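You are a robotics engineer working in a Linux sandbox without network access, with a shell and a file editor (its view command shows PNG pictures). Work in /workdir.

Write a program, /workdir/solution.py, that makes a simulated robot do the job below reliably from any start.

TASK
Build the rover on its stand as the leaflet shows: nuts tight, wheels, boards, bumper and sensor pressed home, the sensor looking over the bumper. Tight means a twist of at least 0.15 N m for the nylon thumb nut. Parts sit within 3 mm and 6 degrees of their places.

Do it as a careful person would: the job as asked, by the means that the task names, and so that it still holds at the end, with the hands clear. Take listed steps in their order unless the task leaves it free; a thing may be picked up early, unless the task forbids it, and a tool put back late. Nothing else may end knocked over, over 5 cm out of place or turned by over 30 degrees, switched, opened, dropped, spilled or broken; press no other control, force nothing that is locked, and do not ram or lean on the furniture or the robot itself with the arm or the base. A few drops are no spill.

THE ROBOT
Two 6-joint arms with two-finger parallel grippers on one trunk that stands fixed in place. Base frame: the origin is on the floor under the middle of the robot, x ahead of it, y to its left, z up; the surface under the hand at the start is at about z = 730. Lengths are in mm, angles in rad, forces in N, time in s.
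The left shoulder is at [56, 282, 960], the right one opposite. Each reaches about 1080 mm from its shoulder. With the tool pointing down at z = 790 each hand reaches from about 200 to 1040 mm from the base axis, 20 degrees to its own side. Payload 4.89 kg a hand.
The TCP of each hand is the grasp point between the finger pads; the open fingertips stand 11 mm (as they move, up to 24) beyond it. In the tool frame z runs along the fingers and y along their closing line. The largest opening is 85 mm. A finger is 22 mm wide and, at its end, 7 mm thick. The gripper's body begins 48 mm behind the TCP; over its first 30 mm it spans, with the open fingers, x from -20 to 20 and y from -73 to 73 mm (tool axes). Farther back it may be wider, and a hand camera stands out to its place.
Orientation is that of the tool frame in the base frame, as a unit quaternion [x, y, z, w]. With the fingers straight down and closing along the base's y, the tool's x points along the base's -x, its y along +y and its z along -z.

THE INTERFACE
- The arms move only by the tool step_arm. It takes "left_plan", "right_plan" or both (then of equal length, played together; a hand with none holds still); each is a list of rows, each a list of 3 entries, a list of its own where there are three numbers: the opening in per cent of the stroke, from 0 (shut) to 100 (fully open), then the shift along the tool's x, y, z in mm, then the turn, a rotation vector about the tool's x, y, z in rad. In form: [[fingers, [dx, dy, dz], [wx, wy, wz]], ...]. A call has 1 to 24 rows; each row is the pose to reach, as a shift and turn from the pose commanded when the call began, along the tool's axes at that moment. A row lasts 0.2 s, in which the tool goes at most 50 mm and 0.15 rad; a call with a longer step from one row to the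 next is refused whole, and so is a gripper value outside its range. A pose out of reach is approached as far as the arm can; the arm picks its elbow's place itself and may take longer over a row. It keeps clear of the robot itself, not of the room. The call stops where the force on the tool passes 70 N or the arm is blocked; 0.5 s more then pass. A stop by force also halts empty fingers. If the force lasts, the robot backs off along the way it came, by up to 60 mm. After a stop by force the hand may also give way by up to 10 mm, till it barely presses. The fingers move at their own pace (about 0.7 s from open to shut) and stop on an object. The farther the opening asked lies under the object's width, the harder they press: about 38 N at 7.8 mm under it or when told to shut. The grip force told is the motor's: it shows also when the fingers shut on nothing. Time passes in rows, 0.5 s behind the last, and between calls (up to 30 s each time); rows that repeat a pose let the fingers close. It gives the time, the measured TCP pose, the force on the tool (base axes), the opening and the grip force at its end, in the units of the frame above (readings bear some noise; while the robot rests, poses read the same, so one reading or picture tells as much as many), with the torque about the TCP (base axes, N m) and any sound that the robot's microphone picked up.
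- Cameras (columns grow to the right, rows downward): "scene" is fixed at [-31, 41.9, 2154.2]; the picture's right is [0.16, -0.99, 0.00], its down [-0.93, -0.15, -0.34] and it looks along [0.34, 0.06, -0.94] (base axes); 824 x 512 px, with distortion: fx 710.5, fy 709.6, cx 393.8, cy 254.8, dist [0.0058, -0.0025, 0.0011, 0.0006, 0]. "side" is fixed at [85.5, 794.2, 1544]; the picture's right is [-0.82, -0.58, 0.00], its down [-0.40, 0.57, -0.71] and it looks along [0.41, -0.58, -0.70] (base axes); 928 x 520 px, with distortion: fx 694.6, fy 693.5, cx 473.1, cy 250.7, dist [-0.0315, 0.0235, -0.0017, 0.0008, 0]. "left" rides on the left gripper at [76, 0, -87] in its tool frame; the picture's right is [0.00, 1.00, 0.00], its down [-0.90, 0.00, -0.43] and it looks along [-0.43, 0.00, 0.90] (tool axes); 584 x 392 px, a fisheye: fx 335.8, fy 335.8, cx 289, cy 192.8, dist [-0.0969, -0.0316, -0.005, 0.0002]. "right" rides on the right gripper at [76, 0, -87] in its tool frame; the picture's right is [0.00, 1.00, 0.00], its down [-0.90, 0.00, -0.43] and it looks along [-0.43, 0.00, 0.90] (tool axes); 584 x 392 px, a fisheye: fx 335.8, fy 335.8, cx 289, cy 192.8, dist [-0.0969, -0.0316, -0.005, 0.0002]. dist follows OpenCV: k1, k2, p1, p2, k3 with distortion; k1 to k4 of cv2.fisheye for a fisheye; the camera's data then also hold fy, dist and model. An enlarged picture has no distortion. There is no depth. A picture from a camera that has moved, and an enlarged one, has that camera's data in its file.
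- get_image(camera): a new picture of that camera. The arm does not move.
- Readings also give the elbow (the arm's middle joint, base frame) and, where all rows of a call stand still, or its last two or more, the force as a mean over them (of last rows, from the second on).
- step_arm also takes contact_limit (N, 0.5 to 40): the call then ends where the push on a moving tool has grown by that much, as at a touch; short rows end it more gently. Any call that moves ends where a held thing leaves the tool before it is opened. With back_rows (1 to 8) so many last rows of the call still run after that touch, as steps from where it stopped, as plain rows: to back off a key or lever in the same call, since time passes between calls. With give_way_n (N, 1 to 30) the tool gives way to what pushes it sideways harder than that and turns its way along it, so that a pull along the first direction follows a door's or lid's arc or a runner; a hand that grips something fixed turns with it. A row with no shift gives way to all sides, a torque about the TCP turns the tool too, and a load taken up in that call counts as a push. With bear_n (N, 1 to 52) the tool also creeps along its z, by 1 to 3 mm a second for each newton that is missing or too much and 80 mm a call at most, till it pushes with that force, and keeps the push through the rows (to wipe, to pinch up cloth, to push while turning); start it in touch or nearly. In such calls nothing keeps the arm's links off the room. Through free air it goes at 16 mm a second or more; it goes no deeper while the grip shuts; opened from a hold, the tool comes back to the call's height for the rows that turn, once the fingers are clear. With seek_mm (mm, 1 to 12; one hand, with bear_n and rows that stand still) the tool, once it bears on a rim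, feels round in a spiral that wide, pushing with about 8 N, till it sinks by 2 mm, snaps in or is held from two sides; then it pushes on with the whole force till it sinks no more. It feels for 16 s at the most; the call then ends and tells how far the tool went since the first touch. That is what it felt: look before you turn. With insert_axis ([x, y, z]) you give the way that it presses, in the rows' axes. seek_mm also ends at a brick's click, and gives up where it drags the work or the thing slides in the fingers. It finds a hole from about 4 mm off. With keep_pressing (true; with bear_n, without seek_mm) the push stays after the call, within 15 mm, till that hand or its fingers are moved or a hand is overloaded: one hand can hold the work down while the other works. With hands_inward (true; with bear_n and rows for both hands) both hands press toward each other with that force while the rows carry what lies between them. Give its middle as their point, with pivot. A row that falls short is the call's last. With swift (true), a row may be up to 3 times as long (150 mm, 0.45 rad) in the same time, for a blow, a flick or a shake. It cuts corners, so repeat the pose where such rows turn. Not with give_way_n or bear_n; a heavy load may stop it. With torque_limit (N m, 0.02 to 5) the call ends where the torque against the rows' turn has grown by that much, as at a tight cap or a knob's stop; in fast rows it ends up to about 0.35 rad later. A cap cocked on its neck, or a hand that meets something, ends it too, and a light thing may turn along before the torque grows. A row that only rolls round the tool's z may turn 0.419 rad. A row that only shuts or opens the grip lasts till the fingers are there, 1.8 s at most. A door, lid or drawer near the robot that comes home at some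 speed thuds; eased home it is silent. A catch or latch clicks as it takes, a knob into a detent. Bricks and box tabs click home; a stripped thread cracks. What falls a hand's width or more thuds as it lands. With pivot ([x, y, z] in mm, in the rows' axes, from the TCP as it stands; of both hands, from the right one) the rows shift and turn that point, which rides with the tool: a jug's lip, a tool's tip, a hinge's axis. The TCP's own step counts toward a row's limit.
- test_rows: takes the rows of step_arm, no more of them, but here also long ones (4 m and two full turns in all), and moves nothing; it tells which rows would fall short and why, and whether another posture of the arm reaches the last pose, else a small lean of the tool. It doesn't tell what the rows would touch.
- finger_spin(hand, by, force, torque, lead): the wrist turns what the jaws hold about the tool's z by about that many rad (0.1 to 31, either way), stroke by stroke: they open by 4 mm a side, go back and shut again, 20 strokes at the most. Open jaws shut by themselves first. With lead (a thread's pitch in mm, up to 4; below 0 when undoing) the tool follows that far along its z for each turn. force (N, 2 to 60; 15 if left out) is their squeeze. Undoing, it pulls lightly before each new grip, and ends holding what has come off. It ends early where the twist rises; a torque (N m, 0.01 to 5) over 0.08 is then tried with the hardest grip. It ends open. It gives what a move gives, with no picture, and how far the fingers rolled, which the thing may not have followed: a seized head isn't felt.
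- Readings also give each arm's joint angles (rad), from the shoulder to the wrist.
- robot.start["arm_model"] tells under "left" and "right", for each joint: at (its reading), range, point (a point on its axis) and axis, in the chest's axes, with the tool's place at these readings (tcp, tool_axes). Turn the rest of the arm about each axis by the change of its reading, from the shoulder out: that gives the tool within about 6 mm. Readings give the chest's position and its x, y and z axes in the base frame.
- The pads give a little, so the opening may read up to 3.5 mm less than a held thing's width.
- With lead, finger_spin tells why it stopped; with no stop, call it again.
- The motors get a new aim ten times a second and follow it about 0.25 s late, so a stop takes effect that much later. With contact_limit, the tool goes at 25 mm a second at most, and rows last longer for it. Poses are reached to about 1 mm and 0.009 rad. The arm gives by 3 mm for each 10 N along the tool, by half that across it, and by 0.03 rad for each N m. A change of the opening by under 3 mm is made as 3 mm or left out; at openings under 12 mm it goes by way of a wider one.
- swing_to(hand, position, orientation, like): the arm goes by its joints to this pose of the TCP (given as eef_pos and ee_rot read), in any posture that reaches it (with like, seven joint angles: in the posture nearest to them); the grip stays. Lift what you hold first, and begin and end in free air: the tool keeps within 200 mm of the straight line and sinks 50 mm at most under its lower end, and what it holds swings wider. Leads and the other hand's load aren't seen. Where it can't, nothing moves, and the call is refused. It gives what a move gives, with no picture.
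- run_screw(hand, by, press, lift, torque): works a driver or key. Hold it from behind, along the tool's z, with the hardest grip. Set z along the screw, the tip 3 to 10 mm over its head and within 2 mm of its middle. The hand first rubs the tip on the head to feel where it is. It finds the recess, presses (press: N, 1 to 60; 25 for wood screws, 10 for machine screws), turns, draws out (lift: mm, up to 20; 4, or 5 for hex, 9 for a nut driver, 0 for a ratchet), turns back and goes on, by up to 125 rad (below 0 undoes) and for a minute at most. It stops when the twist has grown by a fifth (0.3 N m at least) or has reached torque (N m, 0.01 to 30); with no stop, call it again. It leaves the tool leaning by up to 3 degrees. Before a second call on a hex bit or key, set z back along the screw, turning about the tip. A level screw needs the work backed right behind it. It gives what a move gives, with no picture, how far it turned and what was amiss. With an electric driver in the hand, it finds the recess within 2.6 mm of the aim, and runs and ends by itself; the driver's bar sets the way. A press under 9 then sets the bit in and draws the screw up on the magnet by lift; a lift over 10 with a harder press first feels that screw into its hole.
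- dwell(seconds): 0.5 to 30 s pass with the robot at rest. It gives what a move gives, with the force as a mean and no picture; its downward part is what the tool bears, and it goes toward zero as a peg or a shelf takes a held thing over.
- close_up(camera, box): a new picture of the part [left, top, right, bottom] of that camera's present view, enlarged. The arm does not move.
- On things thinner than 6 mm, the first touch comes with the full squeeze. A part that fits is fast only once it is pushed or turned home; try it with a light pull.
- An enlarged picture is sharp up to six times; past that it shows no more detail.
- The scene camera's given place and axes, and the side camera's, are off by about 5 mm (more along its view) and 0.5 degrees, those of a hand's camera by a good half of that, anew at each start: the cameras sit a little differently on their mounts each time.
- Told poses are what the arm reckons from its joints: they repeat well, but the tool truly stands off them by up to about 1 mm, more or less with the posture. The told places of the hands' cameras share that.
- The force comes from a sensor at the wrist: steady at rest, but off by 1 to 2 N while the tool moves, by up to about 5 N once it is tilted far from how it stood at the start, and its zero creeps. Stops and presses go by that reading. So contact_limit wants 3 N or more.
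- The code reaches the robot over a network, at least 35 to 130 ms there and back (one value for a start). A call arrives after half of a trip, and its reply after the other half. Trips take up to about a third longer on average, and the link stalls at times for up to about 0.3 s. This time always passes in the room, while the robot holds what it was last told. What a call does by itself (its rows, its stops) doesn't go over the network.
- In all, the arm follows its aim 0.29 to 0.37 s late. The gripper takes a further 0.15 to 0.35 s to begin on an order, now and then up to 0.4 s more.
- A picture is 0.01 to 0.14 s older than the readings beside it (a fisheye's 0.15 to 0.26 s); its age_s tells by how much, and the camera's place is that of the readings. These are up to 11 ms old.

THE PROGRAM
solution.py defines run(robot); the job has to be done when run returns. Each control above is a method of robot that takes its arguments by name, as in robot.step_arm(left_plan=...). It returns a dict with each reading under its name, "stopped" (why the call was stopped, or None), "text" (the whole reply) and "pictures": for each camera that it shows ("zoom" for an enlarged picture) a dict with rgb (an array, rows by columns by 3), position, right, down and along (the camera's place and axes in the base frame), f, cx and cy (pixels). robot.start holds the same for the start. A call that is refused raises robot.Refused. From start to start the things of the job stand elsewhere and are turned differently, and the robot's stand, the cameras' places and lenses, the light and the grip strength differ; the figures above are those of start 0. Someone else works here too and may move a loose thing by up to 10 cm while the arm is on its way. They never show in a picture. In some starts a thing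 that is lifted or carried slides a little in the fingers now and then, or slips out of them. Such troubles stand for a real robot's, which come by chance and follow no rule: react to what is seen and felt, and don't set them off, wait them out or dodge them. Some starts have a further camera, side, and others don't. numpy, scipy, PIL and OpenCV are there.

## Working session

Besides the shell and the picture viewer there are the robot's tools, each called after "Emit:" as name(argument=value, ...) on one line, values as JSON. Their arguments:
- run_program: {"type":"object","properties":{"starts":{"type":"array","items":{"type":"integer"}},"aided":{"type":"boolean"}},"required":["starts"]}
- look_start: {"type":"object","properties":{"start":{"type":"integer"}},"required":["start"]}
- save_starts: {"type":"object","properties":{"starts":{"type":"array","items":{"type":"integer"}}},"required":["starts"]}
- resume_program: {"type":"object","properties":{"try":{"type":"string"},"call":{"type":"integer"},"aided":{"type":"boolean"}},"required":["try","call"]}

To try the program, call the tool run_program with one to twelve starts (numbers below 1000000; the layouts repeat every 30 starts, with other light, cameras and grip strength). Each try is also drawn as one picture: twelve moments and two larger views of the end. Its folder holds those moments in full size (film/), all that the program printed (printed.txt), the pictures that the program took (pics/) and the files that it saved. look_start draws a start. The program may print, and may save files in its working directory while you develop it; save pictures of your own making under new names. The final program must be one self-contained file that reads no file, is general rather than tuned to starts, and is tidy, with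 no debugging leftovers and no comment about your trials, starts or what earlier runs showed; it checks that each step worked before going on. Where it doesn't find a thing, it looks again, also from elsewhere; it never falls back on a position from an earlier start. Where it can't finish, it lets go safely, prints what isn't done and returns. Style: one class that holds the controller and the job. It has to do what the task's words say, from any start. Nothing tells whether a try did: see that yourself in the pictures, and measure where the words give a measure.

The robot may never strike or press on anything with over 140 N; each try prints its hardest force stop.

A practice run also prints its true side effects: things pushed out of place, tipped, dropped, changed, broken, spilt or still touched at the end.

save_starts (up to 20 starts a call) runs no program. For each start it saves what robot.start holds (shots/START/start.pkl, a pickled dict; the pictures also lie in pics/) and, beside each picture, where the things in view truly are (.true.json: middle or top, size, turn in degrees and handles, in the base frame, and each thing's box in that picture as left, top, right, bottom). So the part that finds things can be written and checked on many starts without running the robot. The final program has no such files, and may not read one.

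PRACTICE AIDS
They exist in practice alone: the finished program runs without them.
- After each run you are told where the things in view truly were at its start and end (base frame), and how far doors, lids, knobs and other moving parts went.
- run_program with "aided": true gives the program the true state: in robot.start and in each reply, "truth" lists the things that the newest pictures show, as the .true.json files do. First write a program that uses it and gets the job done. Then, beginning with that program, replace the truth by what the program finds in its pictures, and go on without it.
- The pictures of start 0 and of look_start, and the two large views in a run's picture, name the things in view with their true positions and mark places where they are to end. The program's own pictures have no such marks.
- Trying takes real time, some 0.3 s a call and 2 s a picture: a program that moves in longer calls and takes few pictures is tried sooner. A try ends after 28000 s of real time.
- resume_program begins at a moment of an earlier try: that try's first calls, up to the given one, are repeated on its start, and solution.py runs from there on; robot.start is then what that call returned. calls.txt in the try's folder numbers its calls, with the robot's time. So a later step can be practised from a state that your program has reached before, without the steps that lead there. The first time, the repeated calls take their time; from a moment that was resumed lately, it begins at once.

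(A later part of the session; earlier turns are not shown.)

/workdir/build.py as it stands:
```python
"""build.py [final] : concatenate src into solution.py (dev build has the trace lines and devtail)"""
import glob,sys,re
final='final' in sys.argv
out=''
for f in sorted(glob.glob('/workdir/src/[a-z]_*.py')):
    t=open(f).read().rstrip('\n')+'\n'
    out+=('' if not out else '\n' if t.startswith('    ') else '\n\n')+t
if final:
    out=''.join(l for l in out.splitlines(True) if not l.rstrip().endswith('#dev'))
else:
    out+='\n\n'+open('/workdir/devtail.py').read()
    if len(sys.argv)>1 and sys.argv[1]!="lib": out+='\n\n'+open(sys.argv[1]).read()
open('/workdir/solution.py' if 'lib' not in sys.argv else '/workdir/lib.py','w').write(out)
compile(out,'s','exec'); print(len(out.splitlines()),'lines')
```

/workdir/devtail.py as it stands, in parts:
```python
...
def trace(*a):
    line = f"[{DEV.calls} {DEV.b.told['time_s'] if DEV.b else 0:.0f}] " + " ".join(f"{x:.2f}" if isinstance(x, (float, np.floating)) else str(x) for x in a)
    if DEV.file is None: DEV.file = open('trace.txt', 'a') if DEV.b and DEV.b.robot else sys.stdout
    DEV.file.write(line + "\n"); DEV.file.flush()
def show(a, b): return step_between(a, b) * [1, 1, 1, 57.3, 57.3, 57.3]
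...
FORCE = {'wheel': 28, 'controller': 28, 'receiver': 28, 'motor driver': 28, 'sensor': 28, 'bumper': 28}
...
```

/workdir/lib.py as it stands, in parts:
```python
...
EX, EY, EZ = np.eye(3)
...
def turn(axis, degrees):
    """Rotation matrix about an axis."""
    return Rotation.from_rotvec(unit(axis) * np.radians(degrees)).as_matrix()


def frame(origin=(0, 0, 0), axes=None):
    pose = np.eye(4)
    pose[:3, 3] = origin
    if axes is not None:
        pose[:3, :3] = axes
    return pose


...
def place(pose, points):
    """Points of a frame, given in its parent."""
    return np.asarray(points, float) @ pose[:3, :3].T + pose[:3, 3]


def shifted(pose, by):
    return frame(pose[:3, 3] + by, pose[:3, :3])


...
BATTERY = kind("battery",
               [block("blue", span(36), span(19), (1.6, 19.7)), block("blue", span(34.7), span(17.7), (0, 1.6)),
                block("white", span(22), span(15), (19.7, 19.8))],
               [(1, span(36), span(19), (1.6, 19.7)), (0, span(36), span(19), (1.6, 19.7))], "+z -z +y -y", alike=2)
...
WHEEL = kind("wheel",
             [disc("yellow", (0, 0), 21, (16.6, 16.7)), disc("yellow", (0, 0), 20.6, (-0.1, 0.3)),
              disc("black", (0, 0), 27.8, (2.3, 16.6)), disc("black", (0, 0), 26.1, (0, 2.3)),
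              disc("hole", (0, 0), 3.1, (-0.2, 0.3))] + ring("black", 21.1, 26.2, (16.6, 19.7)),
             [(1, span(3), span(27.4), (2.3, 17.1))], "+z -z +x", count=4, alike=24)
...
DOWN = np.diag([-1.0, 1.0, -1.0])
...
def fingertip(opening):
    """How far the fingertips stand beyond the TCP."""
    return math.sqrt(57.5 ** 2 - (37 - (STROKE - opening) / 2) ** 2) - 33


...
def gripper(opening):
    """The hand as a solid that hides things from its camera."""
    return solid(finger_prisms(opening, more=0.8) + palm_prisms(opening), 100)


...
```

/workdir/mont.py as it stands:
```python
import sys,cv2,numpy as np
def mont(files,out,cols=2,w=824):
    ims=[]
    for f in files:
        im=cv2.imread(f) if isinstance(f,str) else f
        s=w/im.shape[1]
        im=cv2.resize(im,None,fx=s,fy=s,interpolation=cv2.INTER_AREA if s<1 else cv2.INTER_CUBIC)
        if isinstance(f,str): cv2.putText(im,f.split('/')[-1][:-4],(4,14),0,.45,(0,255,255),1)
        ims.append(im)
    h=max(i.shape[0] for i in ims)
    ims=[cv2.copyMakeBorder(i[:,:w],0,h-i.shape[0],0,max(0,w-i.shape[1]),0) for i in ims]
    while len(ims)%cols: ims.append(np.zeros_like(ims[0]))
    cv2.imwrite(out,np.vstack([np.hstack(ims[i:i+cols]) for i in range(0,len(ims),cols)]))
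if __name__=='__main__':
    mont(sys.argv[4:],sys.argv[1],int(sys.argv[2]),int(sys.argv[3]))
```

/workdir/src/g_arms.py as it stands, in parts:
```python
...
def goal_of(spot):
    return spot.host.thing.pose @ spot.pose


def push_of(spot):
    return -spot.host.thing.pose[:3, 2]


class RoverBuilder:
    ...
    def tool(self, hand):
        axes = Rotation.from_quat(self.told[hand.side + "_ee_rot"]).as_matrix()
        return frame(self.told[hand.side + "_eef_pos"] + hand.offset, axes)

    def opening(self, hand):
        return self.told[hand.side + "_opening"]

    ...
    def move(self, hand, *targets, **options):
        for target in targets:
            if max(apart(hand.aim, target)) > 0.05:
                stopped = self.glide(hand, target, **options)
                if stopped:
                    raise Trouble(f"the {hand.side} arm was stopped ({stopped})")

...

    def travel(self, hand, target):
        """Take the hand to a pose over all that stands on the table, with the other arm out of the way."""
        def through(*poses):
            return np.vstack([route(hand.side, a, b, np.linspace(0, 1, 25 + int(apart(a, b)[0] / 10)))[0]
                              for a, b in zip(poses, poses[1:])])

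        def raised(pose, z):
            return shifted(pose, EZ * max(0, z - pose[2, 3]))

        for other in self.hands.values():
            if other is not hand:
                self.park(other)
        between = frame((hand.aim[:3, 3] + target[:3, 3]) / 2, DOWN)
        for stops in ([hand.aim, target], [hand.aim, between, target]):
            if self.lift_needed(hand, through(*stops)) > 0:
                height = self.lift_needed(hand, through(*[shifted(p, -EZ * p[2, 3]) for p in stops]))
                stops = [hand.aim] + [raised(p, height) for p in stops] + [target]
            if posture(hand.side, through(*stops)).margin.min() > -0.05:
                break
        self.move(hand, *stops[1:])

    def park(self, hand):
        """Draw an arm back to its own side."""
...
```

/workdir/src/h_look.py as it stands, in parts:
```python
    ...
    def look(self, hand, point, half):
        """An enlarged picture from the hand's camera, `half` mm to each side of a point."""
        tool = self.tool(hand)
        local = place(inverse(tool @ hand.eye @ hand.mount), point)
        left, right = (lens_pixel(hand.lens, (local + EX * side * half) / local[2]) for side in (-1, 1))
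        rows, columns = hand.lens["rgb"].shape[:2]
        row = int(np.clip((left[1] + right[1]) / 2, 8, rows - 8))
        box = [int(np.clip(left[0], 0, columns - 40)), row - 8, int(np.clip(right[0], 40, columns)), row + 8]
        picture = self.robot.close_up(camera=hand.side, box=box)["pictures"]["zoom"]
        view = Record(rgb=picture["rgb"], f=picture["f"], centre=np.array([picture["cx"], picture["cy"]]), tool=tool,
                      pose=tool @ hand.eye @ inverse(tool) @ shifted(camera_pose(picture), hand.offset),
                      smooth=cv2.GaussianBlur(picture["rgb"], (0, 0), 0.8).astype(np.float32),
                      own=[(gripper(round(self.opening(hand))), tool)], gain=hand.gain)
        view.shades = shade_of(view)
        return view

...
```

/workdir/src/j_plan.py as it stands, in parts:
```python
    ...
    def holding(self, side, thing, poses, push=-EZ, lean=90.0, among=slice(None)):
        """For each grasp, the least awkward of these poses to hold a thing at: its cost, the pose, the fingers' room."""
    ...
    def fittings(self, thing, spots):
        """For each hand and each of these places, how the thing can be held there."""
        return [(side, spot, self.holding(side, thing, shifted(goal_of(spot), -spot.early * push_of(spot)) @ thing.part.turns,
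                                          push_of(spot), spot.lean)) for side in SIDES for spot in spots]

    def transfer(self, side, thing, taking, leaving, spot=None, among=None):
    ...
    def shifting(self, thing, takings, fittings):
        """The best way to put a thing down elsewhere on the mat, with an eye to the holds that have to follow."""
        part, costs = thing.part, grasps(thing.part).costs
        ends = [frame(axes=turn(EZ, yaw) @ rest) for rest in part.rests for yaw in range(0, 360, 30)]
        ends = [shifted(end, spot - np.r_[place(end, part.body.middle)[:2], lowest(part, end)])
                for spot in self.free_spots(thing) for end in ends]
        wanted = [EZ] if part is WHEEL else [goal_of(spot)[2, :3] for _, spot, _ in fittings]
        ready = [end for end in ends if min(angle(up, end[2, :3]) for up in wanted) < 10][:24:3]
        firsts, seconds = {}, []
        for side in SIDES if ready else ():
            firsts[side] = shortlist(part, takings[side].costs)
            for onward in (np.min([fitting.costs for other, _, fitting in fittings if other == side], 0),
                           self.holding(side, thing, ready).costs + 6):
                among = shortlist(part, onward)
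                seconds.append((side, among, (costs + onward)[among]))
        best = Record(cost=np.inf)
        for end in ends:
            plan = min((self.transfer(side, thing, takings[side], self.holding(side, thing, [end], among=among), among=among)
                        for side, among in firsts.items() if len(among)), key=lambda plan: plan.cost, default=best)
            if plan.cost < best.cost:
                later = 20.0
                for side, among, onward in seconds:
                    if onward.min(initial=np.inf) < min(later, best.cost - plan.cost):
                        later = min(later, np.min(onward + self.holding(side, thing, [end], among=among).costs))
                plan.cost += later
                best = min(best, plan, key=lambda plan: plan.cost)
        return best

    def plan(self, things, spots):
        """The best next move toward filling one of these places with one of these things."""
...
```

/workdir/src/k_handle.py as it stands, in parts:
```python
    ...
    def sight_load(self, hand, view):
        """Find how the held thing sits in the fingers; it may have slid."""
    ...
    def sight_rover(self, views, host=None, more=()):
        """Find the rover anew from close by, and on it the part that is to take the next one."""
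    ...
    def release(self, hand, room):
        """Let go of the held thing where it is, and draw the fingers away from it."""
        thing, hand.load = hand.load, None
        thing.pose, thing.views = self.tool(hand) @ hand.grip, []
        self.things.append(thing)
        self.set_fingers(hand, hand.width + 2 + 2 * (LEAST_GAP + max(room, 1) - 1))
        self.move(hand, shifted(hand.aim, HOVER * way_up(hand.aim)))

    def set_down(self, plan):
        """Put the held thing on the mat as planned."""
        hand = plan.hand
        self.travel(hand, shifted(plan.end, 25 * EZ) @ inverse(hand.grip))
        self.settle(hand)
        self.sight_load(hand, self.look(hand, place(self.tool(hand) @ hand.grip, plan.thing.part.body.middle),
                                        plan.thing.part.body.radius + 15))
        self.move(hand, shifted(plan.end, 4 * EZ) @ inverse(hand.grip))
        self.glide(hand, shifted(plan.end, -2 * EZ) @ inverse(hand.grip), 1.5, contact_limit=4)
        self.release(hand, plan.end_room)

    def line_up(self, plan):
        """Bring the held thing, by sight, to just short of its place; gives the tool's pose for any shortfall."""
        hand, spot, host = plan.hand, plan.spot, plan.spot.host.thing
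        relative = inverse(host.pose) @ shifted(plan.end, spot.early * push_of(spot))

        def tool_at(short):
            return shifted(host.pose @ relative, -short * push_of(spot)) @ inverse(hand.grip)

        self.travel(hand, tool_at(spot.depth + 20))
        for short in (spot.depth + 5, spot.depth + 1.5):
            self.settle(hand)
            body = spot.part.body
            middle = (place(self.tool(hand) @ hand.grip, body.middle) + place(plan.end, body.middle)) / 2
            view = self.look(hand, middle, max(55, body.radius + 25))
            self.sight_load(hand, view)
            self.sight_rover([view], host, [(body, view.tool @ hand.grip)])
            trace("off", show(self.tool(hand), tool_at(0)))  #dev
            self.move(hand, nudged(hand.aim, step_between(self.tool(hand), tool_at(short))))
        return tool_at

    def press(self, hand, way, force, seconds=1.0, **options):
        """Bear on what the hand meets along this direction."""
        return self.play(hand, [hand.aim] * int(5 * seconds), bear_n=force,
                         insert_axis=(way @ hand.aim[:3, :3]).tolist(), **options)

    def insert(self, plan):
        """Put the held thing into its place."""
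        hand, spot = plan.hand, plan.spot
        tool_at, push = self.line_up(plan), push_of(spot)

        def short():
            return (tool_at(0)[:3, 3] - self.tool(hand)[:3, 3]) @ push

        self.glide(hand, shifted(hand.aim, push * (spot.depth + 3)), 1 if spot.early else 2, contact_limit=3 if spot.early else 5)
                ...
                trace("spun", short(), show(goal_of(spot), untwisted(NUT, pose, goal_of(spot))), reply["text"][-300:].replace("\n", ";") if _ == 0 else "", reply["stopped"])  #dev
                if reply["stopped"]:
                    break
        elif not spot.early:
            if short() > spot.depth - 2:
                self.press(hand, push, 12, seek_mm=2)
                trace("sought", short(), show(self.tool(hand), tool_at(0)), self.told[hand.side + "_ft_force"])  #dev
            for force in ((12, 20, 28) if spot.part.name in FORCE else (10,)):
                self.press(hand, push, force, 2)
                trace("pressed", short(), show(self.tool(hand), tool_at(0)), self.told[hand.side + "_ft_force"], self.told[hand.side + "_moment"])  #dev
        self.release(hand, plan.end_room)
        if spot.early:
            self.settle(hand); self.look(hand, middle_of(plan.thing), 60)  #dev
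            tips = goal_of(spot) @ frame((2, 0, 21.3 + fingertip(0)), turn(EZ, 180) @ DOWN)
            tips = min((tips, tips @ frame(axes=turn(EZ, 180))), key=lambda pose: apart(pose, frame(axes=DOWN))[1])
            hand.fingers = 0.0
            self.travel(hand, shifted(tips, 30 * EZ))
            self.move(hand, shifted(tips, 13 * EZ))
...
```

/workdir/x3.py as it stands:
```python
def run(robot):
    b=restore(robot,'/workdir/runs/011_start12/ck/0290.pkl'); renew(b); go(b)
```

View /workdir/v/a.png

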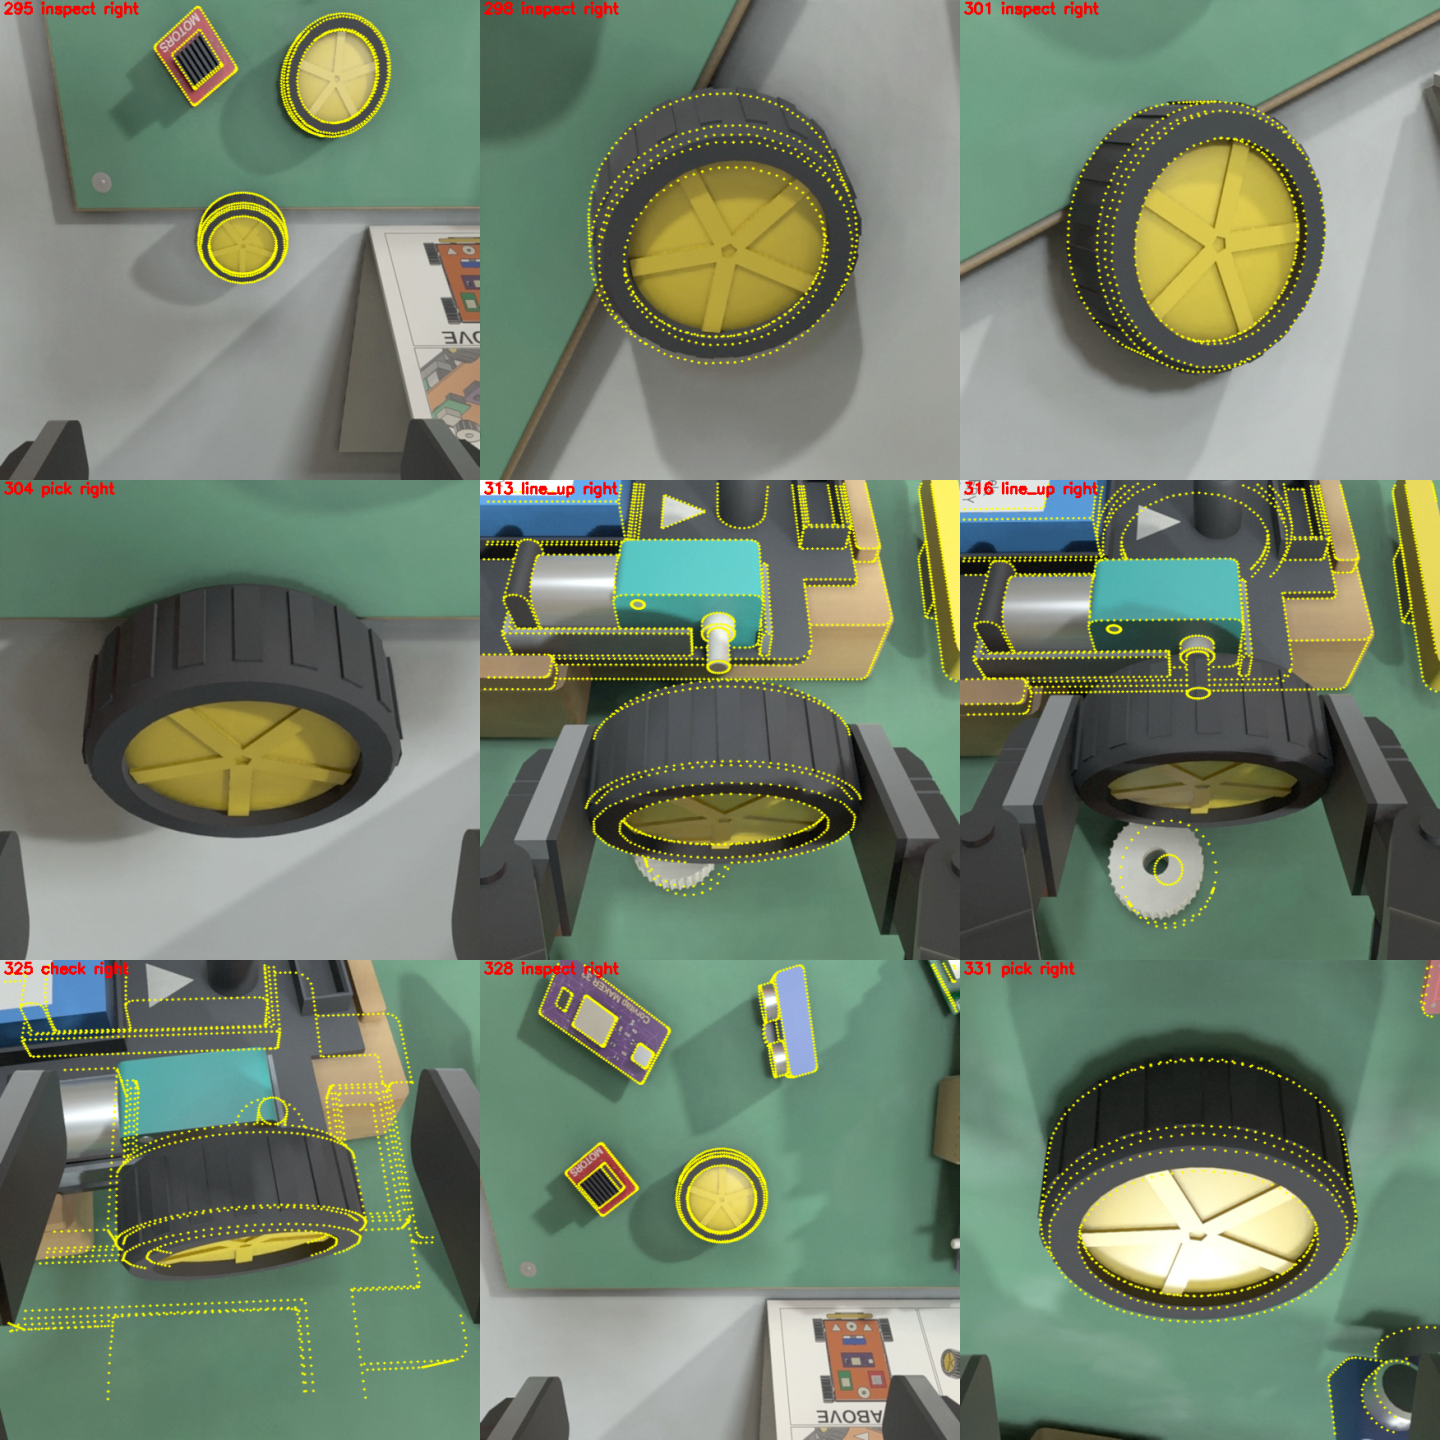

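```bash
cd /workdir; python3 - <<'E'
import re
s=open('src/g_arms.py').read()
s=s.replace('''    def travel(self, hand, target):
        """Take the hand to a pose over all that stands on the table, with the other arm out of the way."""''','''    def other(self, hand):
        return self.hands["left" if hand.side == "right" else "right"]

    def travel(self, hand, target, alone=True):
        """Take the hand to a pose over all that stands on the table; if `alone`, the other arm makes way first."""''')
s=s.replace('''        for other in self.hands.values():
            if other is not hand:
                self.park(other)
''','''        if alone:
            self.park(self.other(hand))
''')
open('src/g_arms.py','w').write(s)
s=open('src/h_look.py').read()
s=s.replace("own=[(gripper(round(self.opening(hand))), tool)], gain=hand.gain)","own=[(gripper(round(self.opening(h))), self.tool(h)) for h in self.hands.values()],\n                      gain=hand.gain)")
open('src/h_look.py','w').write(s)
s=open('src/j_plan.py').read()
s=s.replace("""push_of(spot), spot.lean)) for side in SIDES for spot in spots]""","""push_of(spot), spot.lean))
                for side in SIDES for spot in spots if SIDES[side] * push_of(spot)[1] < 0.5]""")
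s=s.replace("""            for onward in (np.min([fitting.costs for other, _, fitting in fittings if other == side], 0),
                           self.holding(side, thing, ready).costs + 6):""","""            direct = [fitting.costs for other, _, fitting in fittings if other == side] + [costs + np.inf]
            for onward in (np.min(direct, 0), self.holding(side, thing, ready).costs + 6):""")
open('src/j_plan.py','w').write(s)
s=open('src/k_handle.py').read()
s=s.replace('''        self.travel(hand, tool_at(spot.depth + 20))
''','''        self.travel(hand, tool_at(spot.depth + 20))
        if spot.part is WHEEL:
            self.hold_down(self.other(hand))
''')
s=s.replace('''    def insert(self, plan):''','''    def hold_down(self, hand):
        """Bear on the battery with shut fingers, so that the stand doesn't slide under a push from the side."""
        chassis = self.things[0].pose
        tips = chassis @ frame((0, 0, BATTERY.body.high[2] + fingertip(0)), turn(EZ, 180) @ DOWN)
        hand.fingers = 0.0
        self.travel(hand, shifted(tips, 50 * EZ), alone=False)
        self.move(hand, shifted(tips, 3 * EZ))
        self.press(hand, -EZ, 35, 2, keep_pressing=True)
        trace("holding", show(self.tool(hand), tips), self.told[hand.side + "_ft_force"])  #dev

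    def insert(self, plan):''')
s=s.replace('''        self.release(hand, plan.end_room)
        if spot.early:''','''                if spot.part.name in FORCE:  #dev
                    view = self.look(hand, place(goal_of(spot), spot.part.body.middle), max(55, spot.part.body.radius + 25))  #dev
                    self.sight_load(hand, view); self.sight_rover([view], spot.host.thing, [(spot.part.body, view.tool @ hand.grip)])  #dev
                    trace("   seen", show(tool_at(0), self.tool(hand)), short(), self.told[self.other(hand).side + "_ft_force"])  #dev
        self.release(hand, plan.end_room)
        if spot.part is WHEEL:
            self.move(self.other(hand), shifted(self.other(hand).aim, 60 * EZ))
        if spot.early:''')
s=s.replace("self.press(hand, push, force, 2)\n                trace(\"pressed\"","self.press(hand, push, force, 2, keep_pressing=True)\n                trace(\"pressed\"")
open('src/k_handle.py','w').write(s)
E
python3 build.py x3.py
```

```text
1749 lines
```

Emit:
resume_program(try="011_start12", call=290)

```text
start 12: the program ran to its end; ended at 1286 s after 356 calls; force stops 0; side effects: none; picture: runs/013_start12/film.png
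truly, at the start (base frame, mm): battery pack middle [532.0, -249.0, 751.0], turned 2.0 degrees; gear motor middle [593.0, 312.0, 753.0], turned 67.0 degrees; gear motor middle [776.0, 309.0, 753.0], turned 79.0 degrees; gear motor middle [692.0, 283.0, 757.0], turned -178.0 degrees; gear motor middle [498.0, 197.0, 757.0], turned -9.0 degrees; top deck middle [708.0, 90.0, 749.0], turned -92.0 degrees; head servo middle [510.0, -15.0, 758.0], turned 42.0 degrees; rover wheel middle [573.0, -340.0, 751.0], turned -90.0 degrees; rover wheel middle [532.0, -445.0, 751.0], turned -123.0 degrees; rover wheel middle [748.0, -359.0, 751.0], turned 106.0 degrees; rover wheel middle [835.0, -408.0, 747.0], turned -1.0 degrees; nylon thumb nut middle [834.0, 211.0, 741.0], turned 91.0 degrees; nylon thumb nut middle [636.0, -15.0, 748.0], turned 5.0 degrees; drive controller middle [654.0, -421.0, 748.0], turned -124.0 degrees; motor driver board middle [738.0, -433.0, 752.0], turned -54.0 degrees; remote receiver middle [629.0, -237.0, 750.0], turned 131.0 degrees
truly, at the end (base frame, mm): battery pack middle [691.0, -115.0, 784.0], turned 91.0 degrees; gear motor middle [735.0, -167.0, 785.0], turned -179.0 degrees; gear motor middle [649.0, -169.0, 785.0], turned 1.0 degrees; gear motor middle [733.0, -62.0, 785.0], turned -179.0 degrees; gear motor middle [647.0, -64.0, 785.0], turned 1.0 degrees; top deck middle [709.0, 90.0, 749.0], turned -92.0 degrees; head servo middle [510.0, -15.0, 758.0], turned 42.0 degrees; rover wheel middle [626.0, -48.0, 785.0], turned 1.0 degrees; rover wheel middle [564.0, -361.0, 751.0], turned -134.0 degrees; rover wheel middle [629.0, -186.0, 785.0], turned -179.0 degrees; rover wheel middle [756.0, -184.0, 785.0], turned -179.0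 degrees; nylon thumb nut middle [834.0, 211.0, 741.0], turned 91.0 degrees; nylon thumb nut middle [636.0, -15.0, 748.0], turned 5.0 degrees; drive controller middle [654.0, -421.0, 748.0], turned -124.0 degrees; motor driver board middle [738.0, -433.0, 752.0], turned -54.0 degrees; remote receiver middle [629.0, -237.0, 750.0], turned 131.0 degrees
TROUBLE 646 the right arm was stopped (stopped in row 13 (right hand): the held thing left the tool; the commanded pose is now the measured one)
```

```bash
cd /workdir; grep -v "step_arm {\|resync" runs/013_start12/trace.txt | cut -c1-200 | head -75; grep "PLAN\|TROUBLE" runs/013_start12/trace.txt | cut -c1-170 | tail -22
```

```text
[301 587] reconsider wheel [0.65 0.51 0.63 0.52 0.65 0.47 0.53 0.52 0.65] [ 0.72  0.08 -1.89 -0.12 -0.19  0.9 ] tilt 14.71
[301 587] PLAN wheel right cost 0.90 w 54.80 rooms 4.00 4.00 spot [ 751.9  -175.77  786.4 ] z [ 0.26 -0.   -0.96] [-0.13  0.86 -0.49] grasp [ 6.81  0.   21.49]
[304 597] hover wheel 0.63 [-0.04  0.03  0.07 -0.    0.13  0.  ]
[307 603] gripped 54.80 54.80 28.50 [0.6, 0.3, 0.8]
[308 605] CHECKPOINT holding wheel
[314 621] holding [ 0.28  0.24  0.81 -0.07  0.2  -0.11] [-8.4, 6.0, 35.3]
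[316 622] load 0.67 1 [-0.73  0.21 -1.44  0.5  -0.18 -0.29]
[316 622] rover 0.70 [-0.04 -0.13 -0.32  0.03  0.05  0.16]
[316 622] host 0.83 [ 1.17 -0.99 -0.02  0.04 -0.06 -0.09]
[316 622] off [ 2.21 29.6  -1.41  0.12 -0.05 -0.57]
[319 626] load 0.71 1 [ 0.29 -0.44 -0.85  0.35  0.78 -0.19]
[319 626] rover 0.72 [-0.07 -0.41  0.14  0.01  0.02 -0.02]
[319 626] host 0.90 [ 0.32 -0.39 -0.    0.03 -0.15 -0.06]
[319 626] off [-0.61 13.31 -0.07 -0.63 -0.06 -0.39]
[321 631] in -0.79 [ 0.29 -0.79  0.63 -0.62 -0.08  0.16] [0.6, -4.6, -3.5] [0.73, 0.12, 0.02]
[322 633] pressed -1.59 [ 0.19 -1.59  0.33 -0.38  0.01 -0.2 ] [1.2, -12.4, -3.4] [0.67, 0.14, 0.14]
[323 633] load 0.68 1 [-0.03  0.26  0.22  0.06 -0.02 -0.03]
[323 633] rover 0.71 [0.03 0.19 0.14 0.   0.01 0.18]
[323 633] host 0.87 [ 0.16  0.72  0.01  0.01 -0.12  0.1 ]
[323 633]    seen [-0.46  0.6  -0.7   0.37  0.1  -0.02] -0.60 [-6.8, 3.9, 33.2]
[324 637] pressed -1.80 [-0.44 -1.8  -0.1  -0.1  -0.08  0.09] [0.5, -19.2, -3.7] [0.58, 0.14, 0.12]
[325 637] load 0.69 1 [-0.12 -0.05 -0.12  0.03  0.   -0.02]
[325 637] rover 0.70 [0.36 0.15 0.26 0.01 0.01 0.01]
[325 637] host 0.86 [ 0.1   0.56  0.    0.   -0.13  0.13]
[325 637]    seen [-0.18  0.87 -0.22  0.11  0.21 -0.2 ] -0.87 [-7.5, 5.5, 33.3]
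[326 640] pressed -3.57 [-0.02 -3.57 -0.08  0.07 -0.18 -0.18] [-0.4, -27.2, -0.9] [0.53, 0.14, 0.37]
[327 640] load 0.67 1 [-0.35  0.2   0.03  0.12 -1.48 -0.11]
[327 640] rover 0.70 [ 0.21  1.14 -0.13  0.01  0.01  0.15]
[327 640] host 0.90 [ 0.03  0.45  0.   -0.01 -0.1   0.1 ]
[327 640]    seen [-0.21  1.78  0.28 -1.45  0.28  0.47] -1.77 [-7.5, 8.2, 33.3]
[328 642] STOP None [8.51 0.81]
[330 645] STOP None [17.92  0.36]
[332 646] rover 0.72 [-0.34 -0.71  0.51 -0.    0.02 -0.11]
[332 646] host 0.92 [-0.34 -0.45  0.01  0.05  0.01 -0.06]
[332 646] check wheel 0.46 [-0.49  1.79 -1.13 -0.88  3.    0.95]
[332 646] CHECKPOINT done wheel
[336 664] PLAN wheel right cost 1.44 w 54.80 rooms 4.00 4.00 spot [ 625.9  -175.64  786.74] z [-0.26  0.43 -0.87] [-0.13  0.87 -0.48] grasp [-8.31  0.   24.09]
[339 672] hover wheel 0.61 [ 0.55 -0.75 -0.   -0.   -0.   -0.  ]
[342 678] gripped 56.00 54.80 29.30 [0.2, -2.1, -1.5]
[343 679] CHECKPOINT holding wheel
[350 700] holding [-0.08  0.82  1.4   0.33  0.32  0.27] [-7.7, 5.6, 35.1]
[352 701] load 0.70 1 [-0.95 -0.17  0.11 -0.09  0.32  0.05]
[352 701] rover 0.76 [ 0.32 -0.33 -0.76  0.   -0.01  0.17]
[352 701] host 0.89 [-0.49 -0.87 -0.03 -0.   -0.06  0.03]
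[352 701] off [ 1.36 27.86 -0.93 -0.35 -0.17  0.36]
[355 704] load 0.70 1 [ 0.45  0.07 -0.35 -0.04  0.02  0.02]
[355 704] rover 0.77 [ 0.28  0.    0.1  -0.    0.01 -0.05]
[355 704] host 0.92 [-0.07 -0.02 -0.02 -0.04  0.01 -0.05]
[355 704] off [-0.42 13.89 -0.03  0.08  0.1   0.31]
[357 709] in -0.51 [-0.12 -0.51  0.27  0.06  0.04 -0.2 ] [0.7, -8.3, -2.0] [0.75, 0.18, 0.08]
[358 712] pressed -0.71 [-0.32 -0.71  0.17  0.24 -0.   -0.16] [-1.7, -12.0, -1.8] [0.73, 0.19, 0.07]
[359 712] load 0.67 1 [-0.27  0.19  0.33  0.01  0.06 -0.01]
[359 712] rover 0.73 [ 0.14 -0.14 -0.01 -0.01  0.    0.05]
[359 712] host 0.90 [-0.08  0.6  -0.01 -0.04  0.01 -0.01]
[359 712]    seen [ 0.28  0.43 -0.65 -0.14 -0.01  0.11] -0.43 [-6.0, 3.9, 34.4]
[360 715] pressed -2.13 [-0.18 -2.13  0.25  0.33  0.1   0.01] [-1.8, -18.7, -2.4] [0.58, 0.18, 0.02]
[361 715] load 0.68 1 [-0.35 -0.18  0.03  0.03 -0.07 -0.02]
[361 715] rover 0.71 [ 0.2   0.56 -0.03 -0.01 -0.   -0.37]
[361 715] host 0.89 [-0.11  0.28 -0.02 -0.06  0.04 -0.06]
[361 715]    seen [ 0.45  0.72 -0.51 -0.33 -0.15  0.47] -0.71 [-5.7, 6.4, 34.8]
[362 718] pressed -4.32 [-0.05 -4.32 -0.29  0.55  0.19 -0.75] [-3.8, -27.1, 0.6] [0.54, 0.18, 0.12]
[363 718] load 0.43 27 [-0.32  1.12 -3.47 -0.13  2.02  0.07]
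[363 718] rover 0.72 [ 0.46  0.42  0.06 -0.    0.   -0.25]
[363 718] host 0.87 [ 0.06  0.14 -0.02 -0.07 -0.01  0.01]
[363 718]    seen [ 1.08  0.02  0.64  1.44 -0.17  0.33] -0.02 [-5.4, 7.5, 34.9]
[364 722] STOP None [7.14 0.55]
[366 726] STOP None [17.5   0.23]
[368 727] rover 0.77 [-0.11 -0.19  0.37 -0.01  0.01  0.09]
[368 727] host 0.86 [-0.02 -0.32  0.01  0.04 -0.1   0.12]
[368 727] check wheel 0.59 [ 0.11  1.07 -0.37  0.13 -2.55  0.1 ]
[368 727] CHECKPOINT done wheel
[373 741] PLAN wheel left cost 1.88 w 54.80 rooms 4.00 4.00 spot [625.84 -54.66 785.58] z [ 0.11 -0.49 -0.87] [ 0.13 -0.86 -0.48] grasp [-8.31  0.   24.09]
[376 749] hover wheel 0.76 [ 0.28  0.08 -0.    0.    0.   -0.  ]
[379 755] gripped 56.00 54.80 28.60 [-1.7, -0.9, -1.2]
[380 756] CHECKPOINT holding wheel
[301 587] PLAN wheel right cost 0.90 w 54.80 rooms 4.00 4.00 spot [ 751.9  -175.77  786.4 ] z [ 0.26 -0.   -0.96] [-0.13  0.86 -0.49] grasp [ 6.81  0.   21.49]
[336 664] PLAN wheel right cost 1.44 w 54.80 rooms 4.00 4.00 spot [ 625.9  -175.64  786.74] z [-0.26  0.43 -0.87] [-0.13  0.87 -0.48] grasp [-8.31  0.   24.09]
[373 741] PLAN wheel left cost 1.88 w 54.80 rooms 4.00 4.00 spot [625.84 -54.66 785.58] z [ 0.11 -0.49 -0.87] [ 0.13 -0.86 -0.48] grasp [-8.31  0.   24.09]
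[410 815] PLAN wheel right cost 6.14 w 54.80 rooms 4.00 4.00 shift [ 564.   -360.    741.67] z [ 0. -0. -1.] [ 0.  0. -1.] grasp [-0.    0.   22.81]
[427 843] PLAN wheel right cost 6.14 w 54.80 rooms 4.00 4.00 shift [ 564.   -360.    741.67] z [ 0.    0.01 -1.  ] [ 0.  0. -1.] grasp [-0.    0.   22.81]
[446 881] PLAN wheel right cost 6.14 w 54.80 rooms 4.00 4.00 shift [ 564.   -360.    741.67] z [-0.  0. -1.] [ 0.  0. -1.] grasp [-0.    0.   22.81]
[465 919] PLAN wheel right cost 6.14 w 54.80 rooms 4.00 4.00 shift [ 564.   -360.    741.67] z [-0.   -0.01 -1.  ] [ 0.  0. -1.] grasp [-0.    0.   22.81]
[484 957] PLAN wheel right cost 6.14 w 54.80 rooms 4.00 4.00 shift [ 564.   -360.    741.67] z [ 0.    0.01 -1.  ] [ 0.  0. -1.] grasp [-0.    0.   22.81]
[503 994] PLAN wheel right cost 6.14 w 54.80 rooms 4.00 4.00 shift [ 564.   -360.    741.67] z [ 0. -0. -1.] [ 0.  0. -1.] grasp [-0.    0.   22.81]
[522 1033] PLAN wheel right cost 6.14 w 54.80 rooms 4.00 4.00 shift [ 564.   -360.    741.67] z [ 0. -0. -1.] [ 0.  0. -1.] grasp [-0.    0.   22.81]
[541 1070] PLAN wheel right cost 6.14 w 54.80 rooms 4.00 4.00 shift [ 564.   -360.    741.67] z [-0.  0. -1.] [ 0.  0. -1.] grasp [-0.    0.   22.81]
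[560 1107] PLAN wheel right cost 6.14 w 54.80 rooms 4.00 4.00 shift [ 564.   -360.    741.67] z [-0.01  0.   -1.  ] [ 0.  0. -1.] grasp [-0.    0.   22.81]
[579 1144] PLAN wheel right cost 6.14 w 54.80 rooms 4.00 4.00 shift [ 564.   -360.    741.67] z [ 0.01 -0.01 -1.  ] [ 0.  0. -1.] grasp [-0.    0.   22.81]
[598 1182] PLAN wheel right cost 6.14 w 54.80 rooms 4.00 4.00 shift [ 564.   -360.    741.67] z [ 0.  0. -1.] [ 0.  0. -1.] grasp [-0.    0.   22.81]
[617 1221] PLAN wheel right cost 6.14 w 54.80 rooms 4.00 4.00 shift [ 564.   -360.    741.67] z [-0. -0. -1.] [ 0.  0. -1.] grasp [-0.    0.   22.81]
[636 1261] PLAN wheel right cost 6.14 w 54.80 rooms 4.00 4.00 shift [ 564.   -360.    741.67] z [ 0. -0. -1.] [ 0.  0. -1.] grasp [-0.    0.   22.81]
[646 1286] TROUBLE the right arm was stopped (stopped in row 13 (right hand): the held thing left the tool; the commanded pose is now the measured one)
```

```bash
cd /workdir; grep "step_arm {" runs/013_start12/trace.txt | cut -c1-260 | head -8; sed -n 318,332p runs/013_start12/calls.txt | cut -c1-330; grep -v "step_arm {\|resync" runs/013_start12/trace.txt | cut -c1-200 | sed -n 76,108p | grep -v "load\|rover\|host"; python3 sv.py 013 316,319,323,327,332c,363,368c 4 400
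```

```text
[314 619] step_arm {'bear_n': 35, 'insert_axis': [-0.0015799336623324987, 0.0011766630206182448, 0.999998059634997], 'keep_pressing': True} {'left_still pressing with': 35}
[322 631] step_arm {'bear_n': 12, 'insert_axis': [0.5016719173547265, -0.02221965002932971, 0.8647725402786117], 'keep_pressing': True} {'left_still pressing with': 35, 'right_still pressing with': 12}
[324 633] step_arm {'bear_n': 20, 'insert_axis': [0.5009672257339488, -0.015112663328381478, 0.865334281117575], 'keep_pressing': True} {'left_still pressing with': 35, 'right_still pressing with': 20}
[326 637] step_arm {'bear_n': 28, 'insert_axis': [0.504482672438203, -0.017626666390794823, 0.8632418582131393], 'keep_pressing': True} {'left_still pressing with': 35, 'right_still pressing with': 28, 'heard': 'snap'}
[350 697] step_arm {'bear_n': 35, 'insert_axis': [-0.0035076792063029713, 0.0001490870166198141, 0.9999938369608323], 'keep_pressing': True} {'left_still pressing with': 35}
[358 709] step_arm {'bear_n': 12, 'insert_axis': [0.5002303854081306, 0.008601864593384434, 0.8658377598879551], 'keep_pressing': True} {'left_still pressing with': 35, 'right_still pressing with': 12}
[360 712] step_arm {'bear_n': 20, 'insert_axis': [0.5048697631724574, 0.0036823842177100812, 0.8631757754296064], 'keep_pressing': True} {'left_still pressing with': 35, 'right_still pressing with': 20}
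[362 715] step_arm {'bear_n': 28, 'insert_axis': [0.5072910188123658, 0.0006752013231814382, 0.861762625868242], 'keep_pressing': True} {'left_still pressing with': 35, 'right_still pressing with': 28, 'heard': 'snap'}
318 626.3 s dwell
319 626.4 s close_up
320 628.2 s step_arm
321 630.7 s step_arm
322 633.4 s step_arm
323 633.5 s close_up
324 636.6 s step_arm
325 636.7 s close_up
326 639.8 s step_arm
327 639.9 s close_up
328 641.8 s step_arm
329 643.3 s step_arm
330 645.0 s step_arm
331 646.1 s dwell
332 646.3 s close_up
[387 775] holding [ 0.54 -0.74  0.98 -0.26  0.33 -0.08] [-8.7, -3.6, 34.9]
[389 776] off [  1.56 -28.13  -0.01   0.34   0.12  -0.26]
[392 781] off [ -1.36 -13.38   1.1    0.24   0.08  -0.18]
[394 784] STOP stopped in row 8 (left hand): the force on the tool changed by as much as was asked; the commanded pose now li [4.95 0.35]
[394 784] in 2.86 [ 0.14 -2.88  0.8  -0.19  0.04  0.35] [-3.9, -2.7, -2.8] [-0.17, -0.26, 0.42]
[395 787] pressed -1.80 [ 0.14  1.82 -0.6  -0.5   0.02 -0.05] [-5.8, 11.1, -2.6] [-0.06, -0.27, 0.54]
[396 787]    seen [-0.51  0.47 -0.07  0.54  0.   -0.17] 0.47 [-7.8, -5.3, 34.8]
[397 790] pressed -3.30 [ 0.61  3.33 -0.33 -0.59 -0.11  0.31] [-7.5, 18.2, 0.2] [0.01, -0.19, 0.35]
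[398 790]    seen [-2.2   0.66 -0.46  2.12  0.1  -0.17] 0.65 [-7.0, -7.2, 34.4]
[399 794] pressed -8.08 [ 2.1   8.14 -0.04 -2.32 -0.19  0.3 ] [-8.9, 22.4, 0.6] [0.1, -0.24, 0.43]
[400 794]    seen [ -8.46   1.81  -3.75 -15.9    0.12  -4.98] 1.81 [-6.7, -7.9, 34.5]
[401 797] STOP None [8.82 1.04]
[403 800] STOP None [15.6   0.26]
[405 801] check wheel 0.11 [-31.52  13.58   1.93 -18.22   1.09   0.7 ]
[405 801] CHECKPOINT done wheel
[410 815] PLAN wheel right cost 6.14 w 54.80 rooms 4.00 4.00 shift [ 564.   -360.    741.67] z [ 0. -0. -1.] [ 0.  0. -1.] grasp [-0.    0.   22.81]
```

View /workdir/v/a.png

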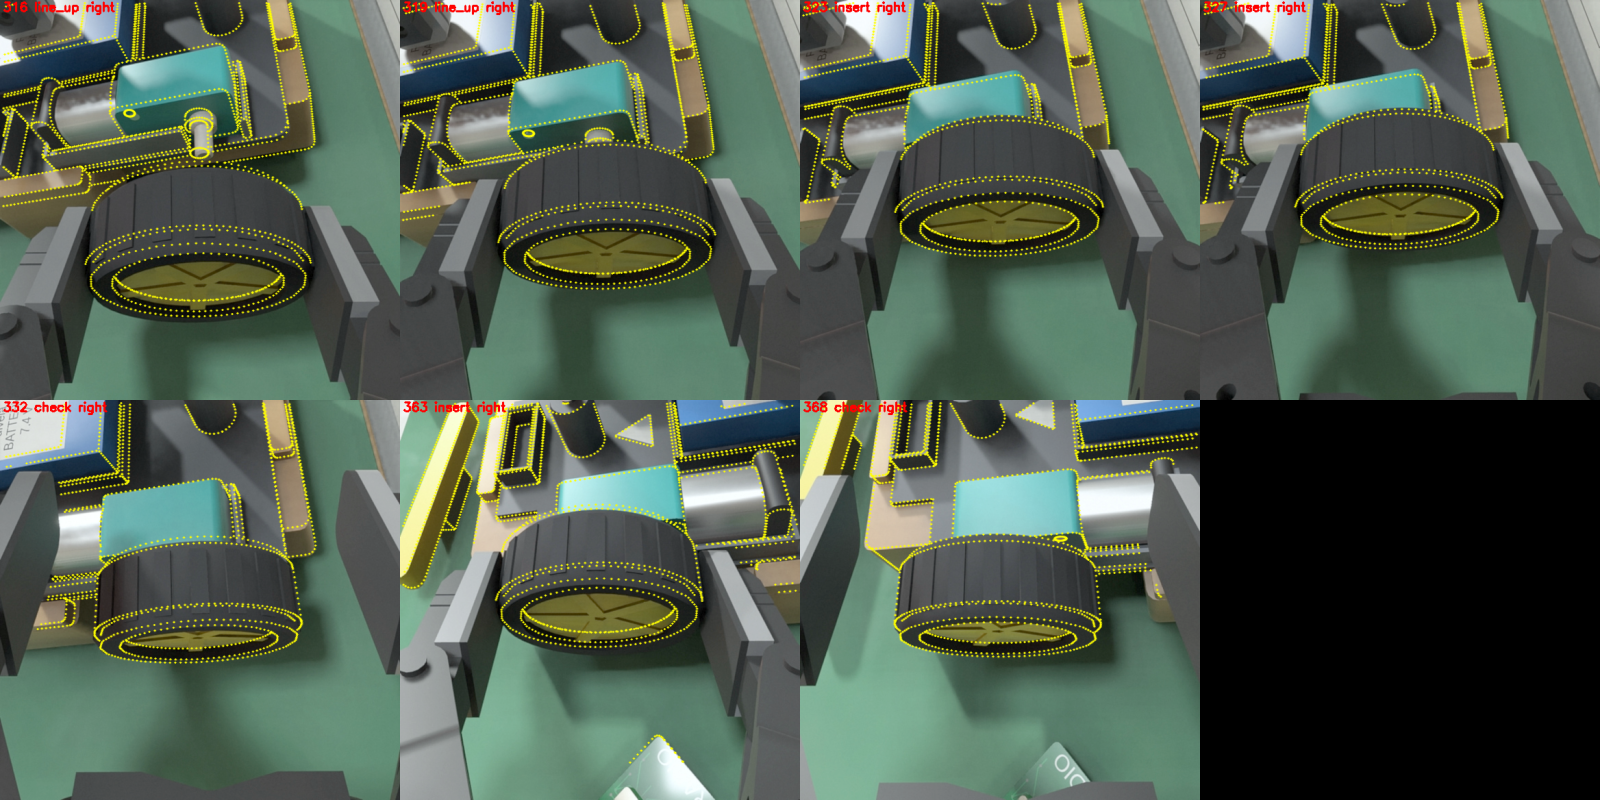

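```bash
cd /workdir; grep "heard" runs/013_start12/trace.txt | cut -c1-12,130-260; python3 sv.py 013 389,392,396r,398r,400r,405r 3 500
```

```text
[326 637] st True} {'left_still pressing with': 35, 'right_still pressing with': 28, 'heard': 'snap'}
[362 715] st True} {'left_still pressing with': 35, 'right_still pressing with': 28, 'heard': 'snap'}
[397 787] st': True} {'left_still pressing with': 20, 'right_still pressing with': 35, 'heard': 'snap'}
```

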